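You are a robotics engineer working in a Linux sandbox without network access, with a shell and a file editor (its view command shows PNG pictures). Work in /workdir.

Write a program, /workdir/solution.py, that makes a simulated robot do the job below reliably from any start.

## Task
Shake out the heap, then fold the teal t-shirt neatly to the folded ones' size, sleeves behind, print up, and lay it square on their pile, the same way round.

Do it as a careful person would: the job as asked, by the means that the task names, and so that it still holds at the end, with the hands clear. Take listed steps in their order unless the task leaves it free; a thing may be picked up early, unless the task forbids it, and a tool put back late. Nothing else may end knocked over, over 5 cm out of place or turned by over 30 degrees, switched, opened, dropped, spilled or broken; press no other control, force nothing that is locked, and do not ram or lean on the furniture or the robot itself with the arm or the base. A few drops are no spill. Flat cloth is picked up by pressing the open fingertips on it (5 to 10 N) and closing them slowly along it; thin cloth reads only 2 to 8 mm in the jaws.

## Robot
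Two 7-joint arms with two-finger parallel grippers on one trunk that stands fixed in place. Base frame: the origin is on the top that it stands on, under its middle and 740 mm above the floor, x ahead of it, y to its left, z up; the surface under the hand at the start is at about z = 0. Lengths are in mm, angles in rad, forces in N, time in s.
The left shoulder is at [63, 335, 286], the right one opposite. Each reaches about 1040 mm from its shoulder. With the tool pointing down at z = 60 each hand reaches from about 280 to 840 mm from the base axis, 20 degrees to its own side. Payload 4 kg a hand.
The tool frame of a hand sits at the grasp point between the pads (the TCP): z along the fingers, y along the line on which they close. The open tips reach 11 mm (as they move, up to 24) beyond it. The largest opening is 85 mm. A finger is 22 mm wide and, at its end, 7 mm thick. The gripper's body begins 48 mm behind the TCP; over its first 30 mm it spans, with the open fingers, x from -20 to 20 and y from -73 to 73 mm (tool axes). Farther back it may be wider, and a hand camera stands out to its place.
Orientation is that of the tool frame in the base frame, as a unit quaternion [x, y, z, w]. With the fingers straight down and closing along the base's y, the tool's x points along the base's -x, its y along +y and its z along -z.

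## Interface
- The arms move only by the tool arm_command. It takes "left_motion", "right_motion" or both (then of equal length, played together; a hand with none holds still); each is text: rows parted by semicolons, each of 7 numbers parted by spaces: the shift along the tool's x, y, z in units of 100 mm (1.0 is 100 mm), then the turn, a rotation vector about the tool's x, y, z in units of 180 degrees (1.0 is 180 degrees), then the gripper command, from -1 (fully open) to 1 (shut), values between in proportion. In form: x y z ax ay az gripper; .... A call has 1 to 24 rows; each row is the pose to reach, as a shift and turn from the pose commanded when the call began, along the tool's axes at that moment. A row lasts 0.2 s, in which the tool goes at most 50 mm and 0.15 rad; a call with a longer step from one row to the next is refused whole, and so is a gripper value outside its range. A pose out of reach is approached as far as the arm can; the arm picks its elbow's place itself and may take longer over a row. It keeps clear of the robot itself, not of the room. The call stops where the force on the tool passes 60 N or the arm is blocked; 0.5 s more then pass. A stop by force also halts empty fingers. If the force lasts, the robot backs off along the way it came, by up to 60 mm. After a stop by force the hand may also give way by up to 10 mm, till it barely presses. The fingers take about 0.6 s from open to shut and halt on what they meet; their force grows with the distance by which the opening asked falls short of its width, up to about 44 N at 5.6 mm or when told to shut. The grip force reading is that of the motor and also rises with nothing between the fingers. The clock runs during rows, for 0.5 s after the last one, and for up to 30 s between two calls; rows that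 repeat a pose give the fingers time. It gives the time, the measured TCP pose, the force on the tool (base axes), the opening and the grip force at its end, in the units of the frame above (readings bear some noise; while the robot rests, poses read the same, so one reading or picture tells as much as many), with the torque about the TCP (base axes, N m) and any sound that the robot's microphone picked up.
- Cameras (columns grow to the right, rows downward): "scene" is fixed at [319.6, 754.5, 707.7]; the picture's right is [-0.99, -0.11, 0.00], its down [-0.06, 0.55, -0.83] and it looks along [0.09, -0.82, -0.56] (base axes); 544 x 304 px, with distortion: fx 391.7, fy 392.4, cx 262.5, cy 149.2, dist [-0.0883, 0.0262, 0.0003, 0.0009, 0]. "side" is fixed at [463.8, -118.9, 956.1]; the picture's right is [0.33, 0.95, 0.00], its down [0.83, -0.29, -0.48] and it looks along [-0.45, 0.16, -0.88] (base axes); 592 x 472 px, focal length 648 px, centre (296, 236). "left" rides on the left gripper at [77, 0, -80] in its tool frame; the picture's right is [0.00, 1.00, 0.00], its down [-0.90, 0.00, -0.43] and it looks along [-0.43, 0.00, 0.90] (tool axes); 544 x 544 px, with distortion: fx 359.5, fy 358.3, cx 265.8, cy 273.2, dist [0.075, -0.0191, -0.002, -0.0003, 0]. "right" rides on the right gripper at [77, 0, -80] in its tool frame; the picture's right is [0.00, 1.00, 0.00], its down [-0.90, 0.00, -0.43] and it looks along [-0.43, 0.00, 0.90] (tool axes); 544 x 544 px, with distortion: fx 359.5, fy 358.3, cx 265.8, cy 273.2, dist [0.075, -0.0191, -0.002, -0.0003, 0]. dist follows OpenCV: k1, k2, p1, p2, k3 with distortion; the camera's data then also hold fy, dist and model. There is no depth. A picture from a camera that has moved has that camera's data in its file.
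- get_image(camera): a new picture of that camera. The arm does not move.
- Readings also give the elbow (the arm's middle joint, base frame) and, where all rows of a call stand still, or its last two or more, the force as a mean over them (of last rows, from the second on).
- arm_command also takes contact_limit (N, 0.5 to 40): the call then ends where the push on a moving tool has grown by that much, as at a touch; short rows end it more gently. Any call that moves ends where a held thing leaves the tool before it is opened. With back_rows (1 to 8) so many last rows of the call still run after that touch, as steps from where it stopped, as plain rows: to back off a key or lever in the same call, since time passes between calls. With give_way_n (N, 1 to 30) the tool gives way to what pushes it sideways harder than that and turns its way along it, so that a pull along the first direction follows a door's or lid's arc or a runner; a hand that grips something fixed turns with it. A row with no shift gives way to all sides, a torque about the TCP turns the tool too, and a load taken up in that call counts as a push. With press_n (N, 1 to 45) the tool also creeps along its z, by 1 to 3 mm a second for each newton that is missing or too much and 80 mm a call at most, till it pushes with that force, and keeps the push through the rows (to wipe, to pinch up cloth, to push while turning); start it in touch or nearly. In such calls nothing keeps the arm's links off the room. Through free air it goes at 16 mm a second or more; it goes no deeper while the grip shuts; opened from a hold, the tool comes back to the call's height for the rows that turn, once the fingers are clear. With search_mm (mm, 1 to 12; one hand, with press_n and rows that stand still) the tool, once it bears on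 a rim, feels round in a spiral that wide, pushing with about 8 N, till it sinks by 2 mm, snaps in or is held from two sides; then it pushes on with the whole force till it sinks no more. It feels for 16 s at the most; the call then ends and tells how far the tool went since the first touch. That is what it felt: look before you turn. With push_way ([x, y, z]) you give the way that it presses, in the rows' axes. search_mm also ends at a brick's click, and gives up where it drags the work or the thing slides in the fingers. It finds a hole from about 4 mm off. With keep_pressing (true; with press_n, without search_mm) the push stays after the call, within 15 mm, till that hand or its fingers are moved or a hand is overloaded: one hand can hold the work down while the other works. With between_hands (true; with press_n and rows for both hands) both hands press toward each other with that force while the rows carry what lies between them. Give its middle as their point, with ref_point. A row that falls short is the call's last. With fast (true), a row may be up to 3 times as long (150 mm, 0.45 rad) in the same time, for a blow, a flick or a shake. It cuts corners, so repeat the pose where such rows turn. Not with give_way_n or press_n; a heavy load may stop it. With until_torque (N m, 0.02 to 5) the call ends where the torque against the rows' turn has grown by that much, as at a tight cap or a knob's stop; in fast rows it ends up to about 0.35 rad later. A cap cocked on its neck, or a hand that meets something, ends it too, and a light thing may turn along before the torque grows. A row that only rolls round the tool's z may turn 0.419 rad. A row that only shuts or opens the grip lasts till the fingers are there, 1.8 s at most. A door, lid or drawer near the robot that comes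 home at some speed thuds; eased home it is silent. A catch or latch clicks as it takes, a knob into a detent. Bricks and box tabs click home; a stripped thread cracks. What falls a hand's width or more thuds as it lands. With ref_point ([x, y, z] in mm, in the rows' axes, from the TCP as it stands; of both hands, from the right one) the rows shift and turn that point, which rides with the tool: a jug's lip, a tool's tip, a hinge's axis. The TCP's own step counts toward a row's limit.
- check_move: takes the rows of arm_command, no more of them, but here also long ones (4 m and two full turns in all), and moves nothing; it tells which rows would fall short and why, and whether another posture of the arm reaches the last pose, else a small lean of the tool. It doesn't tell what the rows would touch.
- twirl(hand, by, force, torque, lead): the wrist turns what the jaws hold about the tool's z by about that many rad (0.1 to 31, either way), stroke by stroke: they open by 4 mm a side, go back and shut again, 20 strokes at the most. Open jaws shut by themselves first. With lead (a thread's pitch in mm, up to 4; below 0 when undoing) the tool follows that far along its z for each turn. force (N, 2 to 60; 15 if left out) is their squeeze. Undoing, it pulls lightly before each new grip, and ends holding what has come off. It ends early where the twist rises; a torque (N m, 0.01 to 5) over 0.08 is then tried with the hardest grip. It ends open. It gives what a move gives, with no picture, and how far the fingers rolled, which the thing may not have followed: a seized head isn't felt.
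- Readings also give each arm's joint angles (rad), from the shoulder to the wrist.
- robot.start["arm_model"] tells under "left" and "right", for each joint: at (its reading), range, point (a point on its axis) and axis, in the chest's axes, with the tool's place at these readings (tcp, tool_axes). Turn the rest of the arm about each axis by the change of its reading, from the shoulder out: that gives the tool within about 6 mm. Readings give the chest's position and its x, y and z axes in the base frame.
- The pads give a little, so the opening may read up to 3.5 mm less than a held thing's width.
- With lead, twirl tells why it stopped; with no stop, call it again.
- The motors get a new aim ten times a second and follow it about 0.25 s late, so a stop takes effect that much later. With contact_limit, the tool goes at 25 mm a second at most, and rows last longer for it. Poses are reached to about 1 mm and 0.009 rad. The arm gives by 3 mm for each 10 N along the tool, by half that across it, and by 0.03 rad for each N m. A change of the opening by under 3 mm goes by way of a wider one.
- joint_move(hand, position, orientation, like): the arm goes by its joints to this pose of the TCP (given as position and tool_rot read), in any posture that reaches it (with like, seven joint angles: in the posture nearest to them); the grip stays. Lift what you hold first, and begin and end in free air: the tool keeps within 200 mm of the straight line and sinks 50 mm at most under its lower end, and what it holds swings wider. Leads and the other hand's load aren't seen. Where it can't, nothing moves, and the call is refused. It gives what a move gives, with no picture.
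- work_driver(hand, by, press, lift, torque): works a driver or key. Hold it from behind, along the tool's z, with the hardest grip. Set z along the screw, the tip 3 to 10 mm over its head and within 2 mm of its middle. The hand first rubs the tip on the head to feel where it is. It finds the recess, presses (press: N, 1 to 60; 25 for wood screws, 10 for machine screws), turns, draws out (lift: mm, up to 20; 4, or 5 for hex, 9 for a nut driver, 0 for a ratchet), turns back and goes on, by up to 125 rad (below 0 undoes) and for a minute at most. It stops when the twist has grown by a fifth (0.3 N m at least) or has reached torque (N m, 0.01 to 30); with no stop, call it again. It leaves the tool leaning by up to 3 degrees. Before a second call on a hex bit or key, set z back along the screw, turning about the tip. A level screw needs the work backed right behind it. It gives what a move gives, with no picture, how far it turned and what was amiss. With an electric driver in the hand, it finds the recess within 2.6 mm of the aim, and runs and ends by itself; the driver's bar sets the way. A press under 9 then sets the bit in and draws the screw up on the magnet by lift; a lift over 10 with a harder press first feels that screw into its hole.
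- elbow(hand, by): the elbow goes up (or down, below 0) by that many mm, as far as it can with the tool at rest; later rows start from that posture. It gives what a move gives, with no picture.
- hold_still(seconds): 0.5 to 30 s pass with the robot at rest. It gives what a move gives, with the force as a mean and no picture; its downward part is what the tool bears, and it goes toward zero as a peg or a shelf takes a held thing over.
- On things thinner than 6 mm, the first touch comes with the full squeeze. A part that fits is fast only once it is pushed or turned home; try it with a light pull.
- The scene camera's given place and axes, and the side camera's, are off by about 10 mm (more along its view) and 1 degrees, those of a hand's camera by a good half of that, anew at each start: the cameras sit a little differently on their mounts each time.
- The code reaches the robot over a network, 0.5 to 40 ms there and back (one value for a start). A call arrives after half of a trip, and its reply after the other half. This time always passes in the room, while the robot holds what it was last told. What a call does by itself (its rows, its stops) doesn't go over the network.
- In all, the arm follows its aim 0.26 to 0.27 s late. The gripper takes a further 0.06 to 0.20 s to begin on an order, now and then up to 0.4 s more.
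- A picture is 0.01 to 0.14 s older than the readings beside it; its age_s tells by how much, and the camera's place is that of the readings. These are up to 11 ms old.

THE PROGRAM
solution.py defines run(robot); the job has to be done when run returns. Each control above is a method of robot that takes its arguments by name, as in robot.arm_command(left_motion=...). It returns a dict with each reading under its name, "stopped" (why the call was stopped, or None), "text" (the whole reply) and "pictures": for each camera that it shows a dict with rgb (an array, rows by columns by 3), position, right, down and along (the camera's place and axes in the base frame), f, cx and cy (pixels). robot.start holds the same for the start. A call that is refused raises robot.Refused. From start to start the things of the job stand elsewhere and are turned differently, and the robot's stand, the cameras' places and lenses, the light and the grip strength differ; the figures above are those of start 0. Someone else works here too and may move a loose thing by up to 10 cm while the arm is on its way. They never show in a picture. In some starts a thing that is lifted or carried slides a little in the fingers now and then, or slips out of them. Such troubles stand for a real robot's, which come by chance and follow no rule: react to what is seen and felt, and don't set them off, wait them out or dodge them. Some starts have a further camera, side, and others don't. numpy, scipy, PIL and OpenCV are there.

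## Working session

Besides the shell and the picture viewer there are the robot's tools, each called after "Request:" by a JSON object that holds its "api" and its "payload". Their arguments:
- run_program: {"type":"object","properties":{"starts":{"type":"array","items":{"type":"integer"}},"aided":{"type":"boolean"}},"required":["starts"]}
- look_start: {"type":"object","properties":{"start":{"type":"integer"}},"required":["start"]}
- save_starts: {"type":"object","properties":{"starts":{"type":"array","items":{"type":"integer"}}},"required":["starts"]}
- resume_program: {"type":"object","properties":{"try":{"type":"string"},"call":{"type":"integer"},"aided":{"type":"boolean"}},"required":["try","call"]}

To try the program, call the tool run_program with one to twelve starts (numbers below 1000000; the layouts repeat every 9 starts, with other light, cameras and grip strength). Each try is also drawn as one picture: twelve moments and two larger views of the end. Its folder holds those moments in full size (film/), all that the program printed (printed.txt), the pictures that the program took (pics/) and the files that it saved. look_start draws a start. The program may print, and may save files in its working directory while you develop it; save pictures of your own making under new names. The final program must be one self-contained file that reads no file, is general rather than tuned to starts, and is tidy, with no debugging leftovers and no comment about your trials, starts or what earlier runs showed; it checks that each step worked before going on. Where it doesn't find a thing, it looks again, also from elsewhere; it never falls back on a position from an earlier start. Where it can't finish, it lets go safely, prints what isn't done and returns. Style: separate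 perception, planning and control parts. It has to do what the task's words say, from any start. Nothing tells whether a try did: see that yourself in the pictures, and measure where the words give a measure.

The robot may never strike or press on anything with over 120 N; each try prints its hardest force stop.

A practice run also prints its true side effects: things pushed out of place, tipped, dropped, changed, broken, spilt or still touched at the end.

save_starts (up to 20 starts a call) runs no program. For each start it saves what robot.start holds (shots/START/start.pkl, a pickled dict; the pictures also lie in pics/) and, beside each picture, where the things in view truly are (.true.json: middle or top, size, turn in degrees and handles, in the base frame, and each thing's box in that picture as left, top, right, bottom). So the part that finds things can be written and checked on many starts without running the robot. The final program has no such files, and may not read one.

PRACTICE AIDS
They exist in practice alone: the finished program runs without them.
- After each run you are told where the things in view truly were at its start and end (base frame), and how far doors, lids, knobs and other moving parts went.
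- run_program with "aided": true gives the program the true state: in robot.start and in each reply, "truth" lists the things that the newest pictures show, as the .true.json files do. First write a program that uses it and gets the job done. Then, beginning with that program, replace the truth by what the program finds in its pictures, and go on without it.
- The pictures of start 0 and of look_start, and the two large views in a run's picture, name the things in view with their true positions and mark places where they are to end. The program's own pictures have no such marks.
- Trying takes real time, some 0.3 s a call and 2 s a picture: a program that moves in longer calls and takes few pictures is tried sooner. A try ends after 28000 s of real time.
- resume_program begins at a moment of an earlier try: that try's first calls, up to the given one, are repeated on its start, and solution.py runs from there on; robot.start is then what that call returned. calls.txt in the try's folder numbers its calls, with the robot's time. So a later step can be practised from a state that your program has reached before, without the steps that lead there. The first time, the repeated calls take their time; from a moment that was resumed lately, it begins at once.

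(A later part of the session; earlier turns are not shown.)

```bash
cd /workdir && cat src/e_control.py src/f_task.py
```

```text
# ------------------------------------------------------------------ control

class Hands:
    """Moves the two hands along routes of poses and checks that they got there."""

    def __init__(self, robot):
        self.robot = robot
        self.reading = robot.start
        self.planner = RoutePlanner(robot.start)
        self.aim = {hand: pose((0, 0), 0, opening=self.width(hand)) for hand in HANDS}

    def position(self, hand):
        return np.array(self.reading[hand + "_position"], float)

    def axes(self, hand):
        return Rotation.from_quat(self.reading[hand + "_tool_rot"]).as_matrix()

    def width(self, hand):
        return self.reading[hand + "_gripper_width"]

    def pose(self, hand):
        """The measured pose, with the opening last asked for."""
        axes, aim = self.axes(hand), self.aim[hand]
        up = -axes[:, 2]
        lean = heading(bearing(up)) * np.degrees(np.arccos(min(up[2], 1)))
        left_over = tool_axes(pose((0, 0), 0, aim[3], lean)).T @ axes
        yaw = aim[3] - bearing(left_over[:, 0])
        return pose(self.position(hand), self.position(hand)[2], yaw, lean, aim[6])

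    def plan(self, options):
        joints = {hand: np.array(self.reading[hand + "_joint angles"]) for hand in HANDS}
        return self.planner.choose(joints, {hand: self.pose(hand) for hand in HANDS}, options)

    def rows(self, hand, poses):
        axes = self.axes(hand)
        shifts = (poses[:, :3] - self.position(hand)) @ axes / 100
        turns = Rotation.from_matrix(axes.T @ tool_axes(poses)).as_rotvec() / np.pi
        grips = np.clip(1 - 2 * poses[:, 6] / 85, -1, 1)
        return "; ".join(" ".join(f"{value:.5f}" for value in row) for row in np.c_[shifts, turns, grips])

    def play(self, paths, **options):
        """Plays one pose a row; gives why the robot stopped early, if it did."""
        for first in range(0, len(next(iter(paths.values()))), 24):
            part = {hand: np.array(path[first:first + 24]) for hand, path in paths.items()}
            motions = {hand + "_motion": self.rows(hand, poses) for hand, poses in part.items()}
            self.reading = self.robot.arm_command(**motions, **options)
            self.aim.update({hand: poses[-1] for hand, poses in part.items()})
            if self.reading["stopped"]:
                return self.reading["stopped"]
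            if not options.keys() & {"press_n", "contact_limit"}:
                for hand in part:
                    if distance(self.position(hand), self.aim[hand][:3]) > 15:
                        return f"the {hand} hand fell short"
        return None

    def travel(self, routes, step=45, **options):
        routes = {hand: np.array([self.pose(hand), *route]) for hand, route in routes.items()}
        if step > 50:
            options["fast"] = True
        return self.play(subdivide(routes, step, min(step / 6, 20)), **options)

    def move(self, routes, step=45):
        stopped = self.travel(routes, step)
        if stopped:
            raise Trouble(stopped)

    def take_posture(self, hand, target):
        """Goes to a pose by the joints, which also puts the elbow on top."""
        self.reading = self.robot.joint_move(
            hand=hand, position=target[:3].tolist(),
            orientation=Rotation.from_matrix(tool_axes(target)).as_quat().tolist(),
            like=self.planner.arms[hand].posture(target, ELBOW_Y[hand]).tolist())
        self.aim[hand] = np.r_[target[:6], self.aim[hand][6]]

    def mend_posture(self, hand):
        """Brings back an elbow that has wandered, with the hand staying where it is."""
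        if abs(self.reading[hand + "_elbow"][1] - ELBOW_Y[hand]) > 45:
            self.take_posture(hand, self.aim[hand])

    def picture(self):
        return self.robot.get_image(camera="left")["pictures"]["left"]

    def go(self, targets):
        """Takes empty hands to their targets, together or one ahead of the other."""
        options = {}
        for hand, target in targets.items():
            start = self.pose(hand)
            raised = shifted(start, max(target[2] - start[2], 0) * UP)
            level = shifted(target, (start[2] - target[2]) * UP)
            options[hand] = [(cost, [via, target]) for cost, via in
                             ((0, (start + target) / 2), (5, start), (5, target), (8, raised), (8, level))]
        plan = self.plan(options)
        if plan:
            return self.move(plan[1], 110)
        for hand, target in targets.items():
            self.take_posture(hand, target)

    def pinch(self, routes):
        """Comes down on the cloth, presses on it and closes the jaws; checks that they hold cloth."""
        self.move(legs(routes, 0, 1), 110)
        self.move({hand: [backed_off(route[1], 8)] for hand, route in routes.items()})
        openings = np.r_[[1] * 5, np.linspace(0.8, 0, 5), 0, 0]
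        paths = {hand: [shifted(self.pose(hand), 0.3 * (k % 2) * self.axes(hand)[:, 0], share * route[1][6])
                        for k, share in enumerate(openings)] for hand, route in routes.items()}
        self.play(paths, press_n=6.5)
        if not self.holding(routes, 1.25):
            self.release(routes)
            raise Missed("a pinch caught no cloth")

    def holding(self, hands, least=0.6):
        return all(least < self.width(hand) < 20 for hand in hands)

    def carry(self, routes, step=45):
        self.move(routes, step)
        if not self.holding(routes):
            raise Trouble("the cloth slipped out of the jaws")

    def open(self, hands, opening=PINCH_OPENING):
        self.play({hand: [shifted(self.pose(hand), 0.4 * row * UP, opening) for row in range(1, 5)]
                   for hand in hands})

    def retreat(self, hands, by=80):
        self.move({hand: [backed_off(self.pose(hand), by)] for hand in hands})

    def release(self, hands, retreat=80):
        self.open(hands)
        self.retreat(hands, retreat)

    def stretch(self, widest):
        """Draws the hands apart until the cloth between them is taut."""
        extra = (widest - distance(self.position("left"), self.position("right"))) / 2
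        if extra > 3:
            self.travel({hand: [shifted(self.pose(hand), (0, side * extra, 0))] for hand, side in SIDES.items()},
                        10, contact_limit=2.5)
            self.carry({hand: [shifted(self.pose(hand), (0, -3 * side, 0))] for hand, side in SIDES.items()})

    def shake(self, hands, stroke):
        beats = (1, 1, -1, -1) * 3 + (0,)
        stopped = self.play({hand: [shifted(self.pose(hand), beat * stroke) for beat in beats] for hand in hands}, fast=True)
        if stopped or not self.holding(hands):
            raise Trouble(stopped or "the cloth slipped out of the jaws")


# ------------------------------------------------------------------ the job

class Job:
    def __init__(self, robot):
        self.hands = Hands(robot)
        self.finder = LayoutFinder()
        self.mount = np.zeros(6)
        self.pile = self.pile_top = None
        self.last_ends = []

    # ---- looking

    def picture_from(self, target):
        self.hands.go({"right": PARKED, "left": target})
        self.hands.mend_posture("right")
        return self.hands.picture()

    def view(self, point, height):
        return View(self.picture_from(camera_over(point, height)), self.mount)

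    def survey_pile(self):
        self.hands.take_posture("left", pose((330, 430), 400))
        self.hands.take_posture("right", PARKED)
        round_trip = [pose((280, 480), 430, -260, opening=85), pose((190, 560), 270, -180, (-12, 0), 85),
                      pose((280, 560), 430, -100, opening=85), pose((220, 330), 480, -180, (-12, 0), 85)]
        pictures = [self.picture_from(target) for target in round_trip]
        found = calibrate(pictures)
        if found is None:
            raise Trouble("the pile was not found")
        self.mount, flower = found
        self.pile_top = flower[2]
        piles = [find_pile(View(picture, self.mount), self.pile_top) for picture in pictures]
        self.pile = next((pile for pile in piles if pile), None)
        if self.pile is None:
            raise Trouble("the pile was not found")

    def look(self, point=WORK_MIDDLE, height=590, z=3):
        """The shirt's outline; looks from further places until all of it has been seen."""
        views = [self.view(point, height)]
        if point is WORK_MIDDLE:
            self.hands.mend_posture("left")
        elsewhere = [(300, 0), (300, 520), (480, 480)]
        for _ in range(4):
            outline, unseen = find_shirt(views, z)
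            if outline and len(unseen) < 4:
                break
            if outline is None and not elsewhere:
                raise Trouble("the teal shirt was not found")
            point = np.clip(unseen.mean(0), (260, -20), (480, 560)) if outline else elsewhere.pop(0)
            views.append(self.view(point, 560))
        return outline

    def best_plan(self, choices):
        plans = [plan for plan in map(self.hands.plan, choices) if plan]
        return min(plans, key=lambda plan: plan[0])[1] if plans else None

    def first_plan(self, alternatives, what):
        routes = next(filter(None, map(self.best_plan, alternatives)), None)
        if routes is None:
            raise Trouble(what + " is out of reach")
        return routes

    def pick(self, routes, step=45):
        self.hands.pinch(routes)
        self.hands.carry(legs(routes, 2), step)

    @staticmethod
    def insist(step):
        """Does a step that begins with a look and a pinch; after a miss it pinches further in."""
        for deeper in (0, 4, 9):
            try:
                return step(deeper)
            except Missed:
                continue
        raise Trouble("the cloth could not be pinched")

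    def let_go(self):
        """Sets down whatever is still held and draws the hands back."""
        hands = self.hands
        holding = [hand for hand in HANDS if hands.holding([hand])]
        if any(hands.position(hand)[2] > 100 for hand in holding):
            routes = self.best_plan([set_down_options({hand: hands.pose(hand) for hand in HANDS}, holding)])
            if routes:
                hands.travel(routes)
        hands.open(HANDS)
        low = [hand for hand in HANDS if hands.position(hand)[2] < 150]
        if low:
            hands.travel({hand: [backed_off(hands.pose(hand), 80)] for hand in low})
        self.last_ends = []

    # ---- shaking out

    def toss(self, outline, deeper):
        """Lifts the shirt by one corner, shakes it and draws it out in a line."""
        self.pick(self.first_plan(([toss_options(grip)] for grip in lone_grips(outline, deeper)), "the shirt"))
        self.hands.shake(["left"], 45 * UP)
        self.hands.carry(self.first_plan([[trail_options()]], "the table"))
        self.hands.release(["left"])
        self.last_ends = []

    def spread(self, routes):
        """Lifts the shirt with both hands, stretches and shakes it and draws it out on the table."""
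        self.pick(routes)
        self.hands.stretch(WIDEST_HOLD)
        self.hands.shake(HANDS, 25 * UP)
        held = {hand: self.hands.pose(hand) for hand in HANDS}
        lay = self.first_plan(([lay_options(held, first_x)] for first_x in range(160, 400, 30)), "the table")
        self.hands.carry(legs(lay, 0, 1), 35)
        self.hands.carry(legs(lay, 1, -3), 40)
        self.last_ends = [self.hands.position(hand)[:2] for hand in HANDS]
        self.hands.open(HANDS, BRUSH_OPENING)
        self.hands.move(legs(lay, -3), 12)
        self.hands.retreat(HANDS)

    def open_further(self, deeper):
        """Gives the shirt's frame if it lies ready for folding; otherwise works on it once."""
        outline = self.look()
        layout = self.finder.find(outline)
        frame = flat_frame(outline, layout)
        if frame:
            return outline, frame
        holds = opening_holds(outline, layout, self.last_ends, deeper) if outline.span > 320 else ()
        plans = (self.best_plan(map(lift_options, ways)) for ways in holds)
        routes = next(filter(None, plans), None)
        return self.spread(routes) if routes else self.toss(outline, deeper)

    CYCLES = 9

    def shake_out(self):
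        """Works on the shirt until it lies flat, print down; gives its outline and frame."""
        for _ in range(self.CYCLES):
            try:
                flat = self.insist(self.open_further)
                if flat:
                    return flat
            except Trouble as trouble:
                self.let_go()
        raise Trouble("the shirt could not be spread out")

    # ---- folding

    def fold(self, choices):
        self.pick(self.first_plan([choices], "the fold"))
        self.hands.release(HANDS)

    def fold_side(self, outline, frame, side):
        crease = self.pile.width / 2 + 2

        def step(deeper):
            grips = side_grips(self.look() if deeper else outline, frame, side, deeper)
            if grips is None:
                raise Trouble("a side edge is not in its place")
            spots = [frame.local(grip.point) for grip in grips]
            ends = [frame.point(along, side * (2 * crease - 6) - aside) for along, aside in spots]
            rises = [0.75 * (abs(aside) - crease) for _, aside in spots]
            self.fold([fold_options(*parts, 4)
                       for parts in zip(both_ways(*grips), both_ways(*ends), both_ways(*rises))])

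        self.insist(step)
        return self.look()

    def fold_in_half(self, outline, frame):
        def step(deeper):
            strip = fit_box((self.look() if deeper else outline).mask, frame.angle)
            hem = -strip.length / 2
            crease = strip.length / 2 - self.pile.length - 3
            grips = {hand: Grip(strip.point(hem + 10 + deeper, -68 * side), strip.angle, 6)
                     for hand, side in SIDES.items()}
            ends = {hand: strip.point(2 * crease - hem - 35, -68 * side) for hand, side in SIDES.items()}
            self.fold([fold_options(grips, ends, dict.fromkeys(HANDS, 150), 16)])

        self.insist(step)
        return fit_box(self.look(z=10).mask, frame.angle)

    def stack(self, package):
        top = self.pile_top + PILE_PADDING
        grips = {hand: Grip(package.point(8 - package.length / 2, -66 * side), package.angle, 10)
                 for hand, side in SIDES.items()}
        self.pick(self.first_plan([[raise_options(grips, package)]], "the folded shirt"), 35)
        lay = self.first_plan(([stack_options(self.pile, top, 132, short)] for short in range(0, 140, 15)),
                              "the pile")
        self.hands.carry(legs(lay, 0, 1), 35)
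        self.hands.travel(legs(lay, 1, -2), 25)
        self.hands.release(HANDS, 50)
        self.hands.move(legs(lay, -1))

    def square_up(self):
        top = self.pile_top + PILE_PADDING
        for _ in range(3):
            outline = self.look(self.pile.point(60), 500, top + 6)
            package = fit_box(outline.mask, self.pile.angle)
            edge = package.point(-package.length / 2)
            shift = self.pile.point(-self.pile.length / 2 - 2) - edge
            if shift @ heading(self.pile.angle) > -10:
                return package
            grip = Grip(package.point(8 - package.length / 2), package.angle, top + 10)
            self.pick(self.first_plan([[drag_options(grip, shift + 8 * heading(self.pile.angle))]], "the pile"), 15)
            self.hands.release(["left"])

    def do(self):
        self.survey_pile()
        outline, frame = self.shake_out()
        for side in (-1, 1):
            outline = self.fold_side(outline, frame, side)
        self.stack(self.fold_in_half(outline, frame))
        self.square_up()


def run(robot):
    job = Job(robot)
    try:
        job.do()
    except (Trouble, robot.Refused) as trouble:
        job.let_go()
        print("Not done:", trouble)
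```

```bash
cd /workdir && cat src/dev_log.py src/dev_draw.py src/dev.py; echo ------; cat tools/res.py tools/build.sh tools/off.py tools/fake.py tools/sheet.py tools/mont.py; echo -----; cat exp/fold2.py; ls exp runs; nproc; free -g
```

```text
import time as _t, pickle as _pk
_T0=_t.time()
def log(*a):
    open('log.txt','a').write('%4d '%(_t.time()-_T0)+' '.join(str(np.round(v,1).tolist()) if isinstance(v,(np.ndarray,float,np.floating)) else str(v) for v in a)+'\n')
_STD=('clock','left_','right_','chest')
def extras(r): return ' | '.join(l for l in r['text'].split('\n') if not l.startswith(_STD) and 'allow a turn' not in l)
def draw_state(views,outline,layout=None,truth=None,marks=(),text='',z=3):
    img=np.zeros(MAP_POINTS.shape[:2]+(3,),np.uint8); seen=np.zeros(img.shape[:2],bool)
    for v in views:
        c,s=v.top_view(z); img[s&~seen]=c[s&~seen]; seen|=s
    px=lambda p: tuple(int(round(t)) for t in ((np.array(p[:2])-MAP_ORIGIN)/CELL)[::-1])
    if layout is not None:
        d=layout.depth(MAP_POINTS); img[np.abs(d)<1.2]=(255,255,255)
        for s in (1,-1):
            cv2.circle(img,px(layout.place(np.array(CUT['hem'])*[1,s])),6,(255,255,255),1)
    if outline is not None:
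        for c in outline.corners:
            if c.angle<125: cv2.circle(img,px(c.point),2,(0,255,0),-1)
    if truth:
        for p,col in zip(truth['own_corners']+[truth['neck']],[(255,0,0)]*2+[(0,0,255)]*2+[(255,255,0)]): cv2.drawMarker(img,px(p),col,cv2.MARKER_TILTED_CROSS,8,2)
    for p,col in marks: cv2.circle(img,px(p),9,col,2)
    img=np.ascontiguousarray(img[50:420,110:580][::-1,::-1])
    for i,t in enumerate(text.split('\n')):
        cv2.putText(img,t,(3,355-16*i),0,.5,(0,0,0),3); cv2.putText(img,t,(3,355-16*i),0,.5,(255,255,255),1)
    return img
# ---- development hooks
_D={'n':0,'truth':None,'last':None,'things':{},'views':None,'frame':None}
def _save():
    if _D['last']:
        views,o,L,truth,marks,text,z=_D['last']
        cv2.imwrite('s%02d.jpg'%_D['n'],draw_state(views,o,L,truth,marks,text,z)[...,::-1],[cv2.IMWRITE_JPEG_QUALITY,92])
def _picture(self):
    r=self.robot.get_image(camera='left')
    for t in r.get('truth') or []:
        if t['name'].startswith('teal'): _D['truth']=t
        else:
            old=_D['things'].get(t['name'])
            if old and distance(old['centre'],t['centre'])>4: log('MOVED',t['name'],old['centre'],t['centre'])
            _D['things'][t['name']]=t
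    return r['pictures']['left']
Hands.picture=_picture
_find_shirt=find_shirt
def find_shirt(views,z): _D['views']=list(views); return _find_shirt(views,z)
_look=Job.look
def look(self,point=WORK_MIDDLE,height=590,z=3):
    o=_look(self,point,height,z); _D['n']+=1; L=self.finder.find(o); t=_D['truth']; r=self.hands.reading
    text='%d t%.0f cov %.2f m %.2f fl %.0f'%(_D['n'],r['clock'],o.cover,L.match,o.flower_area)
    _D['last']=[_D['views'],o,L if L.match>.75 and not _D['frame'] else None,t,[],text,z]; _save()
    _pk.dump(dict(views=[v.__dict__ for v in _D['views']],truth=t,z=z,mount=self.mount,pile_top=self.pile_top,last_ends=self.last_ends,pile=self.pile.__dict__,things=_D['things'],frame=_D['frame'] and _D['frame'].__dict__),open('s%02d.pkl'%_D['n'],'wb'))
    log('LOOK',text,'v',len(_D['views']),'top',t and t['top_z'])
    if _D['frame'] and z==3: log('   profile',*[side_profile(o,_D['frame'],s).round().astype(int) for s in (-1,1)])
    return o
Job.look=look
_flat_frame=flat_frame
def flat_frame(*a):
    f=_D['frame']=_flat_frame(*a)
    if f: log('FLAT',f.centre,f.angle,f.width)
    return f
_pinch=Hands.pinch
def pinch(self,routes,*a,**k):
    if _D['last']:
        _D['last'][4]+=[(v[1],(255,0,255) if h=='left' else (255,160,0)) for h,v in routes.items()]; _save()
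    return _pinch(self,routes,*a,**k)
Hands.pinch=pinch
_play=Hands.play
def play(self,paths,**o):
    t0=self.reading['clock']; s=_play(self,paths,**o); r=self.reading
    x=' | '.join(l for l in extras(r).split(' | ') if l and 'hardest press' not in l and 'changed by as much' not in l)
    if 'press_n' in o: log(' pinch %.0fs'%(r['clock']-t0),*[(h[0],self.pose(h)[:6].round().astype(int).tolist(),self.width(h),r[h+'_wrist_force'][2]) for h in paths])
    if x or s and 'changed by as much' not in s: log('  play',list(o),s,'|',x[:200])
    if r['right_elbow'][1]<-335: log('  ELBOW',r['right_elbow'],self.pose('right'))
    return s
Hands.play=play
_open=Hands.open
def _opn(self,hands,*a): log('  open',*[(h[0],self.pose(h)[:6].round().astype(int).tolist(),self.width(h)) for h in hands]); _open(self,hands,*a)
Hands.open=_opn
_tp=Hands.take_posture
def tp(self,h,t): e=self.reading[h+'_elbow']; _tp(self,h,t); log('  posture',h,e,self.reading[h+'_elbow'],self.reading['stopped'] or '')
Hands.take_posture=tp
_stretch=Hands.stretch
def stretch(self,*a):
    d=distance(self.position('left'),self.position('right')); _stretch(self,*a)
    log('  stretch %.0f -> %.0f'%(d,distance(self.position('left'),self.position('right'))),[self.width(h) for h in HANDS])
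Hands.stretch=stretch
def _tinit(self,*a): log('TROUBLE',*a); Exception.__init__(self,*a)
Trouble.__init__=_tinit
_fit_box=fit_box
def fit_box(*a):
    b=_fit_box(*a); log('  box',b.centre,b.angle,b.length,b.width); return b
_init=Job.__init__
def init(self,robot): _D['job']=self; _init(self,robot)
Job.__init__=init
_run=run
def run(robot):
    try: _run(robot)
    except Exception:
        import traceback; log('CRASH',traceback.format_exc())
    j=_D['job']; log('END',j.hands.reading['clock'],_D['truth'])
------
"""res.py exp.py RUN:CALL[:variant] ... : dev solution.py that resumes with the job state of the RUN whose call has this clock; exp.py defines exp(job,robot,variant)"""
import sys,pickle,re,glob,subprocess,numpy as np
exp=sys.argv[1]
st=pickle.load(open('/workdir/shots/0/start.pkl','rb'))
states=[]
for a in sys.argv[2:]:
    run,call,var=(a+':0').split(':')[:3]
    d=pickle.load(open(sorted(glob.glob(f'/workdir/runs/{run}/s*.pkl'))[0],'rb'))
    if 'mount' in d: mount=d['mount']
    else: mount=np.array(eval(re.search(r'mount (\[.*?\])',open(f'/workdir/runs/{run}/log.txt').read()).group(1)))/[1,1,1,57,57,57]
    t=[float(l.split()[1]) for l in open(f'/workdir/runs/{run}/calls.txt') if l.split()[0]==call][0]
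    p=d['pile']; states.append((t,list(map(float,mount)),list(map(float,p['centre'])),[float(p[k]) for k in ('angle','length','width')],var))
print([(s[0],s[-1]) for s in states])
code=f'''
_MODEL={st["arm_model"]!r}
{open(exp).read()}
def _run(robot):
    robot.start['arm_model']=_MODEL; robot.start.setdefault('chest position',[0,0,285.6])
    t,mount,centre,box,var=min({states!r},key=lambda s:abs(s[0]-robot.start['clock']))
    job=Job(robot); job.mount=np.array(mount); job.pile_top=33
    job.pile=Box(np.array(centre),*box); log('RESUME',t,var)
    for h in HANDS:
        if job.hands.width(h)<20: job.hands.aim[h][6]=0
    try: exp(job,robot,var)
    except Trouble as t: log('TROUBLE',t)
'''
open('/tmp/res_extra.py','w').write(code)
subprocess.run(['/workdir/tools/build.sh','dev','/tmp/res_extra.py'])
#!/bin/bash
# build.sh [dev|final] [extra file]
cd /workdir
cat src/a_head.py src/b_see.py src/b_shirt.py src/c_arms.py src/d_plan.py src/e_control.py src/f_task.py > core.py
if [ "$1" = final ]; then cp core.py solution.py; else cat core.py src/dev_log.py src/dev_draw.py src/dev.py $2 > solution.py; fi
python3 -c "exec(open('solution.py').read())"
"""offline helpers"""
import pickle,glob,re
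exec(open('/workdir/core.py').read(),globals()); exec(open('/workdir/src/dev_draw.py').read(),globals())
np.set_printoptions(suppress=True,linewidth=200,precision=1)
def load(f):
    d=pickle.load(open(f,'rb')); vs=[]
    for v in d['views']:
        o=View.__new__(View); o.__dict__.update(v); vs.append(o)
    return vs,d
"""kinematic stand-in for Hands: offline feasibility checks"""
import pickle,time
exec(open('/workdir/core.py').read(),globals())
np.set_printoptions(suppress=True,linewidth=200)
ST=pickle.load(open('/workdir/shots/0/start.pkl','rb'))
class Fake(Hands):
    def __init__(s):
        s.planner=RoutePlanner(ST); s.aim={}; s.reading={}
        s.take_posture('left',camera_over(WORK_MIDDLE,590)); s.take_posture('right',PARKED)
    def take_posture(s,h,t): s.aim[h]=t; s.reading[h+'_joint angles']=s.planner.arms[h].posture(t,ELBOW_Y[h])
    def pose(s,h): return s.aim[h]
    def position(s,h): return s.aim[h][:3]
    def axes(s,h): return tool_axes(s.aim[h])
    def width(s,h): return 3
    def play(s,paths,**k):
        for h,p in paths.items():
            q=s.reading[h+'_joint angles'][None]
            for x in p: q,_=s.planner.arms[h].solve(q,np.array(x)[None],3)
            s.reading[h+'_joint angles']=q[0]; s.aim[h]=np.array(p[-1])
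    def mend_posture(s,h): s.take_posture(h,s.aim[h]) if abs(s.elbow(h)[1]-ELBOW_Y[h])>45 else 0
    def stretch(s,w): pass
    def elbow(s,h): return s.planner.arms[h].forward(s.reading[h+'_joint angles'][None])[2][0,3].round()
def fakejob():
    j=Job.__new__(Job); j.hands=Fake(); j.middle=105; j.last_ends=[]; return j
def brief(r): return r and {h:[np.round(v[k][:6]).astype(int).tolist() for k in (1,-1)] for h,v in r.items()}
"""sheet.py RUN [width] [first] [count]: one row of state pictures per start"""
import sys,glob
from PIL import Image, ImageDraw
pat=sys.argv[1]; w=int(sys.argv[2]) if len(sys.argv)>2 else 220; a=int(sys.argv[3]) if len(sys.argv)>3 else 0; n=int(sys.argv[4]) if len(sys.argv)>4 else 9
dirs=[d for p in pat.split(',') for d in sorted(glob.glob(f'/workdir/runs/{p}*'))]
rows=[(d,sorted(glob.glob(d+'/s*.jpg'))[a:][:n]) for d in dirs]; h=w*370//470
M=Image.new('RGB',(w*max(len(r) for _,r in rows),h*len(rows)))
for i,(d,r) in enumerate(rows):
    for k,f in enumerate(r): M.paste(Image.open(f).resize((w,h),Image.LANCZOS),(k*w,i*h))
    ImageDraw.Draw(M).text((2,i*h),d.split('/')[-1],fill=(255,255,0))
M.save('/workdir/view/a.png')
import sys
from PIL import Image, ImageDraw
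def mont(files,out,cols,w=None,labels=None):
    ims=[Image.open(f).convert('RGB') if isinstance(f,str) else Image.fromarray(f) for f in files]
    if w: ims=[i.resize((w,int(i.height*w/i.width)),Image.LANCZOS) for i in ims]
    W=max(i.width for i in ims);H=max(i.height for i in ims)
    rows=(len(ims)+cols-1)//cols
    M=Image.new('RGB',(W*cols,H*rows))
    for k,i in enumerate(ims):
        d=ImageDraw.Draw(i)
        lab=labels[k] if labels else (files[k][-28:] if isinstance(files[k],str) else str(k))
        d.rectangle((0,0,6*len(lab)+4,11),fill=(0,0,0)); d.text((2,0),lab,fill=(255,255,0))
        M.paste(i,((k%cols)*W,(k//cols)*H))
    M.save(out)
if __name__=='__main__':
    mont(sys.argv[4:],sys.argv[1],int(sys.argv[2]),int(sys.argv[3]) or None)
-----
def exp(job,robot,var):
    H=job.hands
    o=job.look(); L=job.finder.find(o); o.flower=None
    frame=flat_frame(o,L)
    if not frame: return
    for side in (-1,1): o=job.fold_side(o,frame,side)
    job.stack(job.fold_in_half(o,frame)); job.square_up()
exp:
fold1.py
fold2.py
lay1.py
lay2.py
rel1.py
rel2.py
smooth1.py

runs:
002_start0
003_start0
004_start0
004_start3
005_start0
005_start2
005_start3
005_start5
006_start3
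007_start3
008_start3
009_start3
010_start0
010_start1
010_start2
010_start3
010_start4
010_start5
010_start6
010_start7
010_start8
011_start0
011_start1
011_start12
011_start13
011_start2
011_start3
011_start4
011_start5
011_start6
011_start7
011_start8
011_start9
012_start9
013_start9
014_start7
015_start7
016_start9
017_start7
018_start9
019_start7
020_start9
021_start9
2
               total        used        free      shared  buff/cache   available
Mem:               3           0           3           0           0           3
Swap:              0           0           0
```

```bash
cd /workdir && python3 tools/sheet.py 020,014,018 330 0 6 && cp view/a.png view/b.png && python3 tools/sheet.py 011 200 0 8 && cat runs/020_start9/log.txt | cut -c1-260; tail -3 runs/014_start7/log.txt | cut -c1-500; tail -3 runs/014_start7/calls.txt | cut -c1-150
```

```text
  42 RESUME 123.6 a
  45 LOOK 1 t125 cov 0.94 m 0.95 fl 3432 v 1 top 35.0
  45   box [536.9, 103.9] 180.1 236.2 315.4
  45 FLAT [655.0, 102.2] 179.2 315.4
 131  pinch 9s ('l', [315, 308, 27, -181, 0, 0], 1.9, 6.6) ('r', [631, 230, 28, -181, -18, 0], 1.9, 7.2)
 151   open ('l', [312, 85, 31, -181, 0, 10], 1.9) ('r', [624, 151, 31, -181, -18, 0], 1.9)
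 193 LOOK 2 t149 cov 0.69 m 0.93 fl 72 v 1 top 43.0
 193    profile [89, 89, 93, 93, 92, 94, 94, 93, 95, 95, 94, 96, 97, 97, 97, 95] [141, 143, 145, 146, 146, 144, 145, 145, 143, 144, 176, 178, 185, 185, 179, 144]
 232  pinch 4s ('l', [628, -24, 28, -181, -19, 0], 2.6, 7.1) ('r', [312, -65, 28, -180, 0, -1], 3.6, 6.5)
 248   open ('l', [622, 54, 33, -181, -18, 1], 2.6) ('r', [316, 103, 33, -181, 0, 0], 3.0)
 286 LOOK 3 t168 cov 0.50 m 0.87 fl 0 v 2 top 41.0
 286    profile [77, 81, 85, 86, 88, 90, 91, 91, 93, 93, 94, 94, 95, 95, 93, 93] [81, 85, 87, 90, 92, 92, 93, 93, 93, 92, 92, 90, 91, 89, 89, 86]
 286   box [445.2, 105.3] 178.2 427.6 185.1
 345  pinch 8s ('l', [649, 168, 28, -92, 0, 0], 0.0, 5.6) ('r', [648, 33, 28, -271, 0, 0], 2.7, 7.0)
 345   open ('l', [649, 168, 28, -92, 0, 0], 0.0) ('r', [648, 33, 28, -271, 0, 0], 2.7)
 366 TROUBLE a pinch caught no cloth
 372   posture right [189.5, -294.3, 684.6] [174.2, -252.1, 683.9] 
 374 LOOK 4 t190 cov 0.50 m 0.85 fl 0 v 1 top 41.0
 374    profile [77, 81, 87, 88, 90, 92, 92, 93, 93, 93, 94, 94, 95, 95, 93, 91] [81, 85, 87, 92, 92, 94, 95, 95, 95, 93, 92, 90, 91, 89, 87, 84]
 374   box [447.2, 105.1] 178.0 422.2 186.0
 417  pinch 4s ('l', [648, 168, 28, -91, 0, 0], 0.1, 5.7) ('r', [643, 33, 28, -272, 0, 0], 2.5, 7.2)
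 417   open ('l', [648, 168, 28, -91, 0, 0], 0.1) ('r', [643, 33, 28, -272, 0, 0], 2.5)
 442 TROUBLE a pinch caught no cloth
 447   posture right [189.8, -286.2, 683.7] [171.4, -248.3, 684.7] 
 449 LOOK 5 t208 cov 0.50 m 0.85 fl 0 v 1 top 41.0
 449    profile [76, 81, 85, 87, 90, 92, 92, 93, 93, 93, 94, 94, 95, 95, 93, 91] [83, 87, 89, 94, 94, 94, 95, 95, 95, 94, 92, 90, 91, 89, 87, 86]
 449   box [447.0, 104.4] 178.0 420.7 186.0
 483  pinch 4s ('l', [641, 168, 28, -92, 0, 0], 1.4, 6.5) ('r', [636, 30, 29, -272, 0, 0], 2.6, 8.0)
 514   open ('l', [291, 178, 40, -92, 0, 0], 1.4) ('r', [287, 38, 40, -272, 0, 0], 2.6)
 545 LOOK 6 t227 cov 0.28 m 0.67 fl 0 v 1 top 60.0
 545   box [355.2, 109.9] 178.9 235.0 190.0
 640  pinch 8s ('l', [468, 178, 33, -91, 0, 18], 2.7, 7.2) ('r', [465, 45, 28, -91, 0, 0], 0.0, 6.6)
 640   open ('l', [468, 178, 33, -91, 0, 18], 2.7) ('r', [465, 45, 28, -91, 0, 0], 0.0)
 682 TROUBLE a pinch caught no cloth
 682 TROUBLE a pinch caught no cloth
 682 END 243.4 {'name': 'teal t-shirt', 'centre': [367.0, 108.0, 14.0], 'corners': [[242.0, 192.0, 3.0], [261.0, 28.0, 7.0], [447.0, 11.0, 22.0], [468.0, 196.0, 20.0]], 'top_z': 60.0, 'own_corners': [[279.0, 70.0, 31.0], [294.0, 161.0, 14.0], [345.0, 110.0, 12
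 307 [615.3, 254.6, 35.3, -89.4, 0.2, 0.0, 0.0] [614.7, -46.8, 34.2, -89.7, 0.3, -0.2, 0.0] [403.2, -220.3, 499.9] [1.6, 3.3]
 319 LOOK 2 t120 cov 0.92 m 0.95 fl 3628 views 1 open 0.9 top 24.0 elR [168.0, -271.8, 688.1] elL [74.0, 327.5, 705.6]
 319 END 120.2 mount [-0.0, 4.9, -0.5, -0.2, -0.1, 0.1] {'name': 'teal t-shirt', 'centre': [426.0, 121.0, 4.0], 'corners': [[335.0, 364.0, 9.0], [290.0, -76.0, 11.0], [647.0, -46.0, 13.0], [654.0, 260.0, 12.0]], 'top_z': 24.0, 'own_corners': [[647.0, -46.0, 13.0], [650.0, 250.0, 14.0], [327.0, 353.0, 14.0], [287.0, -31.0, 21.0]], 'lies_open': 0.92, 'neck': [234.0, 122.0, 2.0]}
49 118.2 s arm_command
50 120.2 s arm_command
51 120.2 s get_image
```

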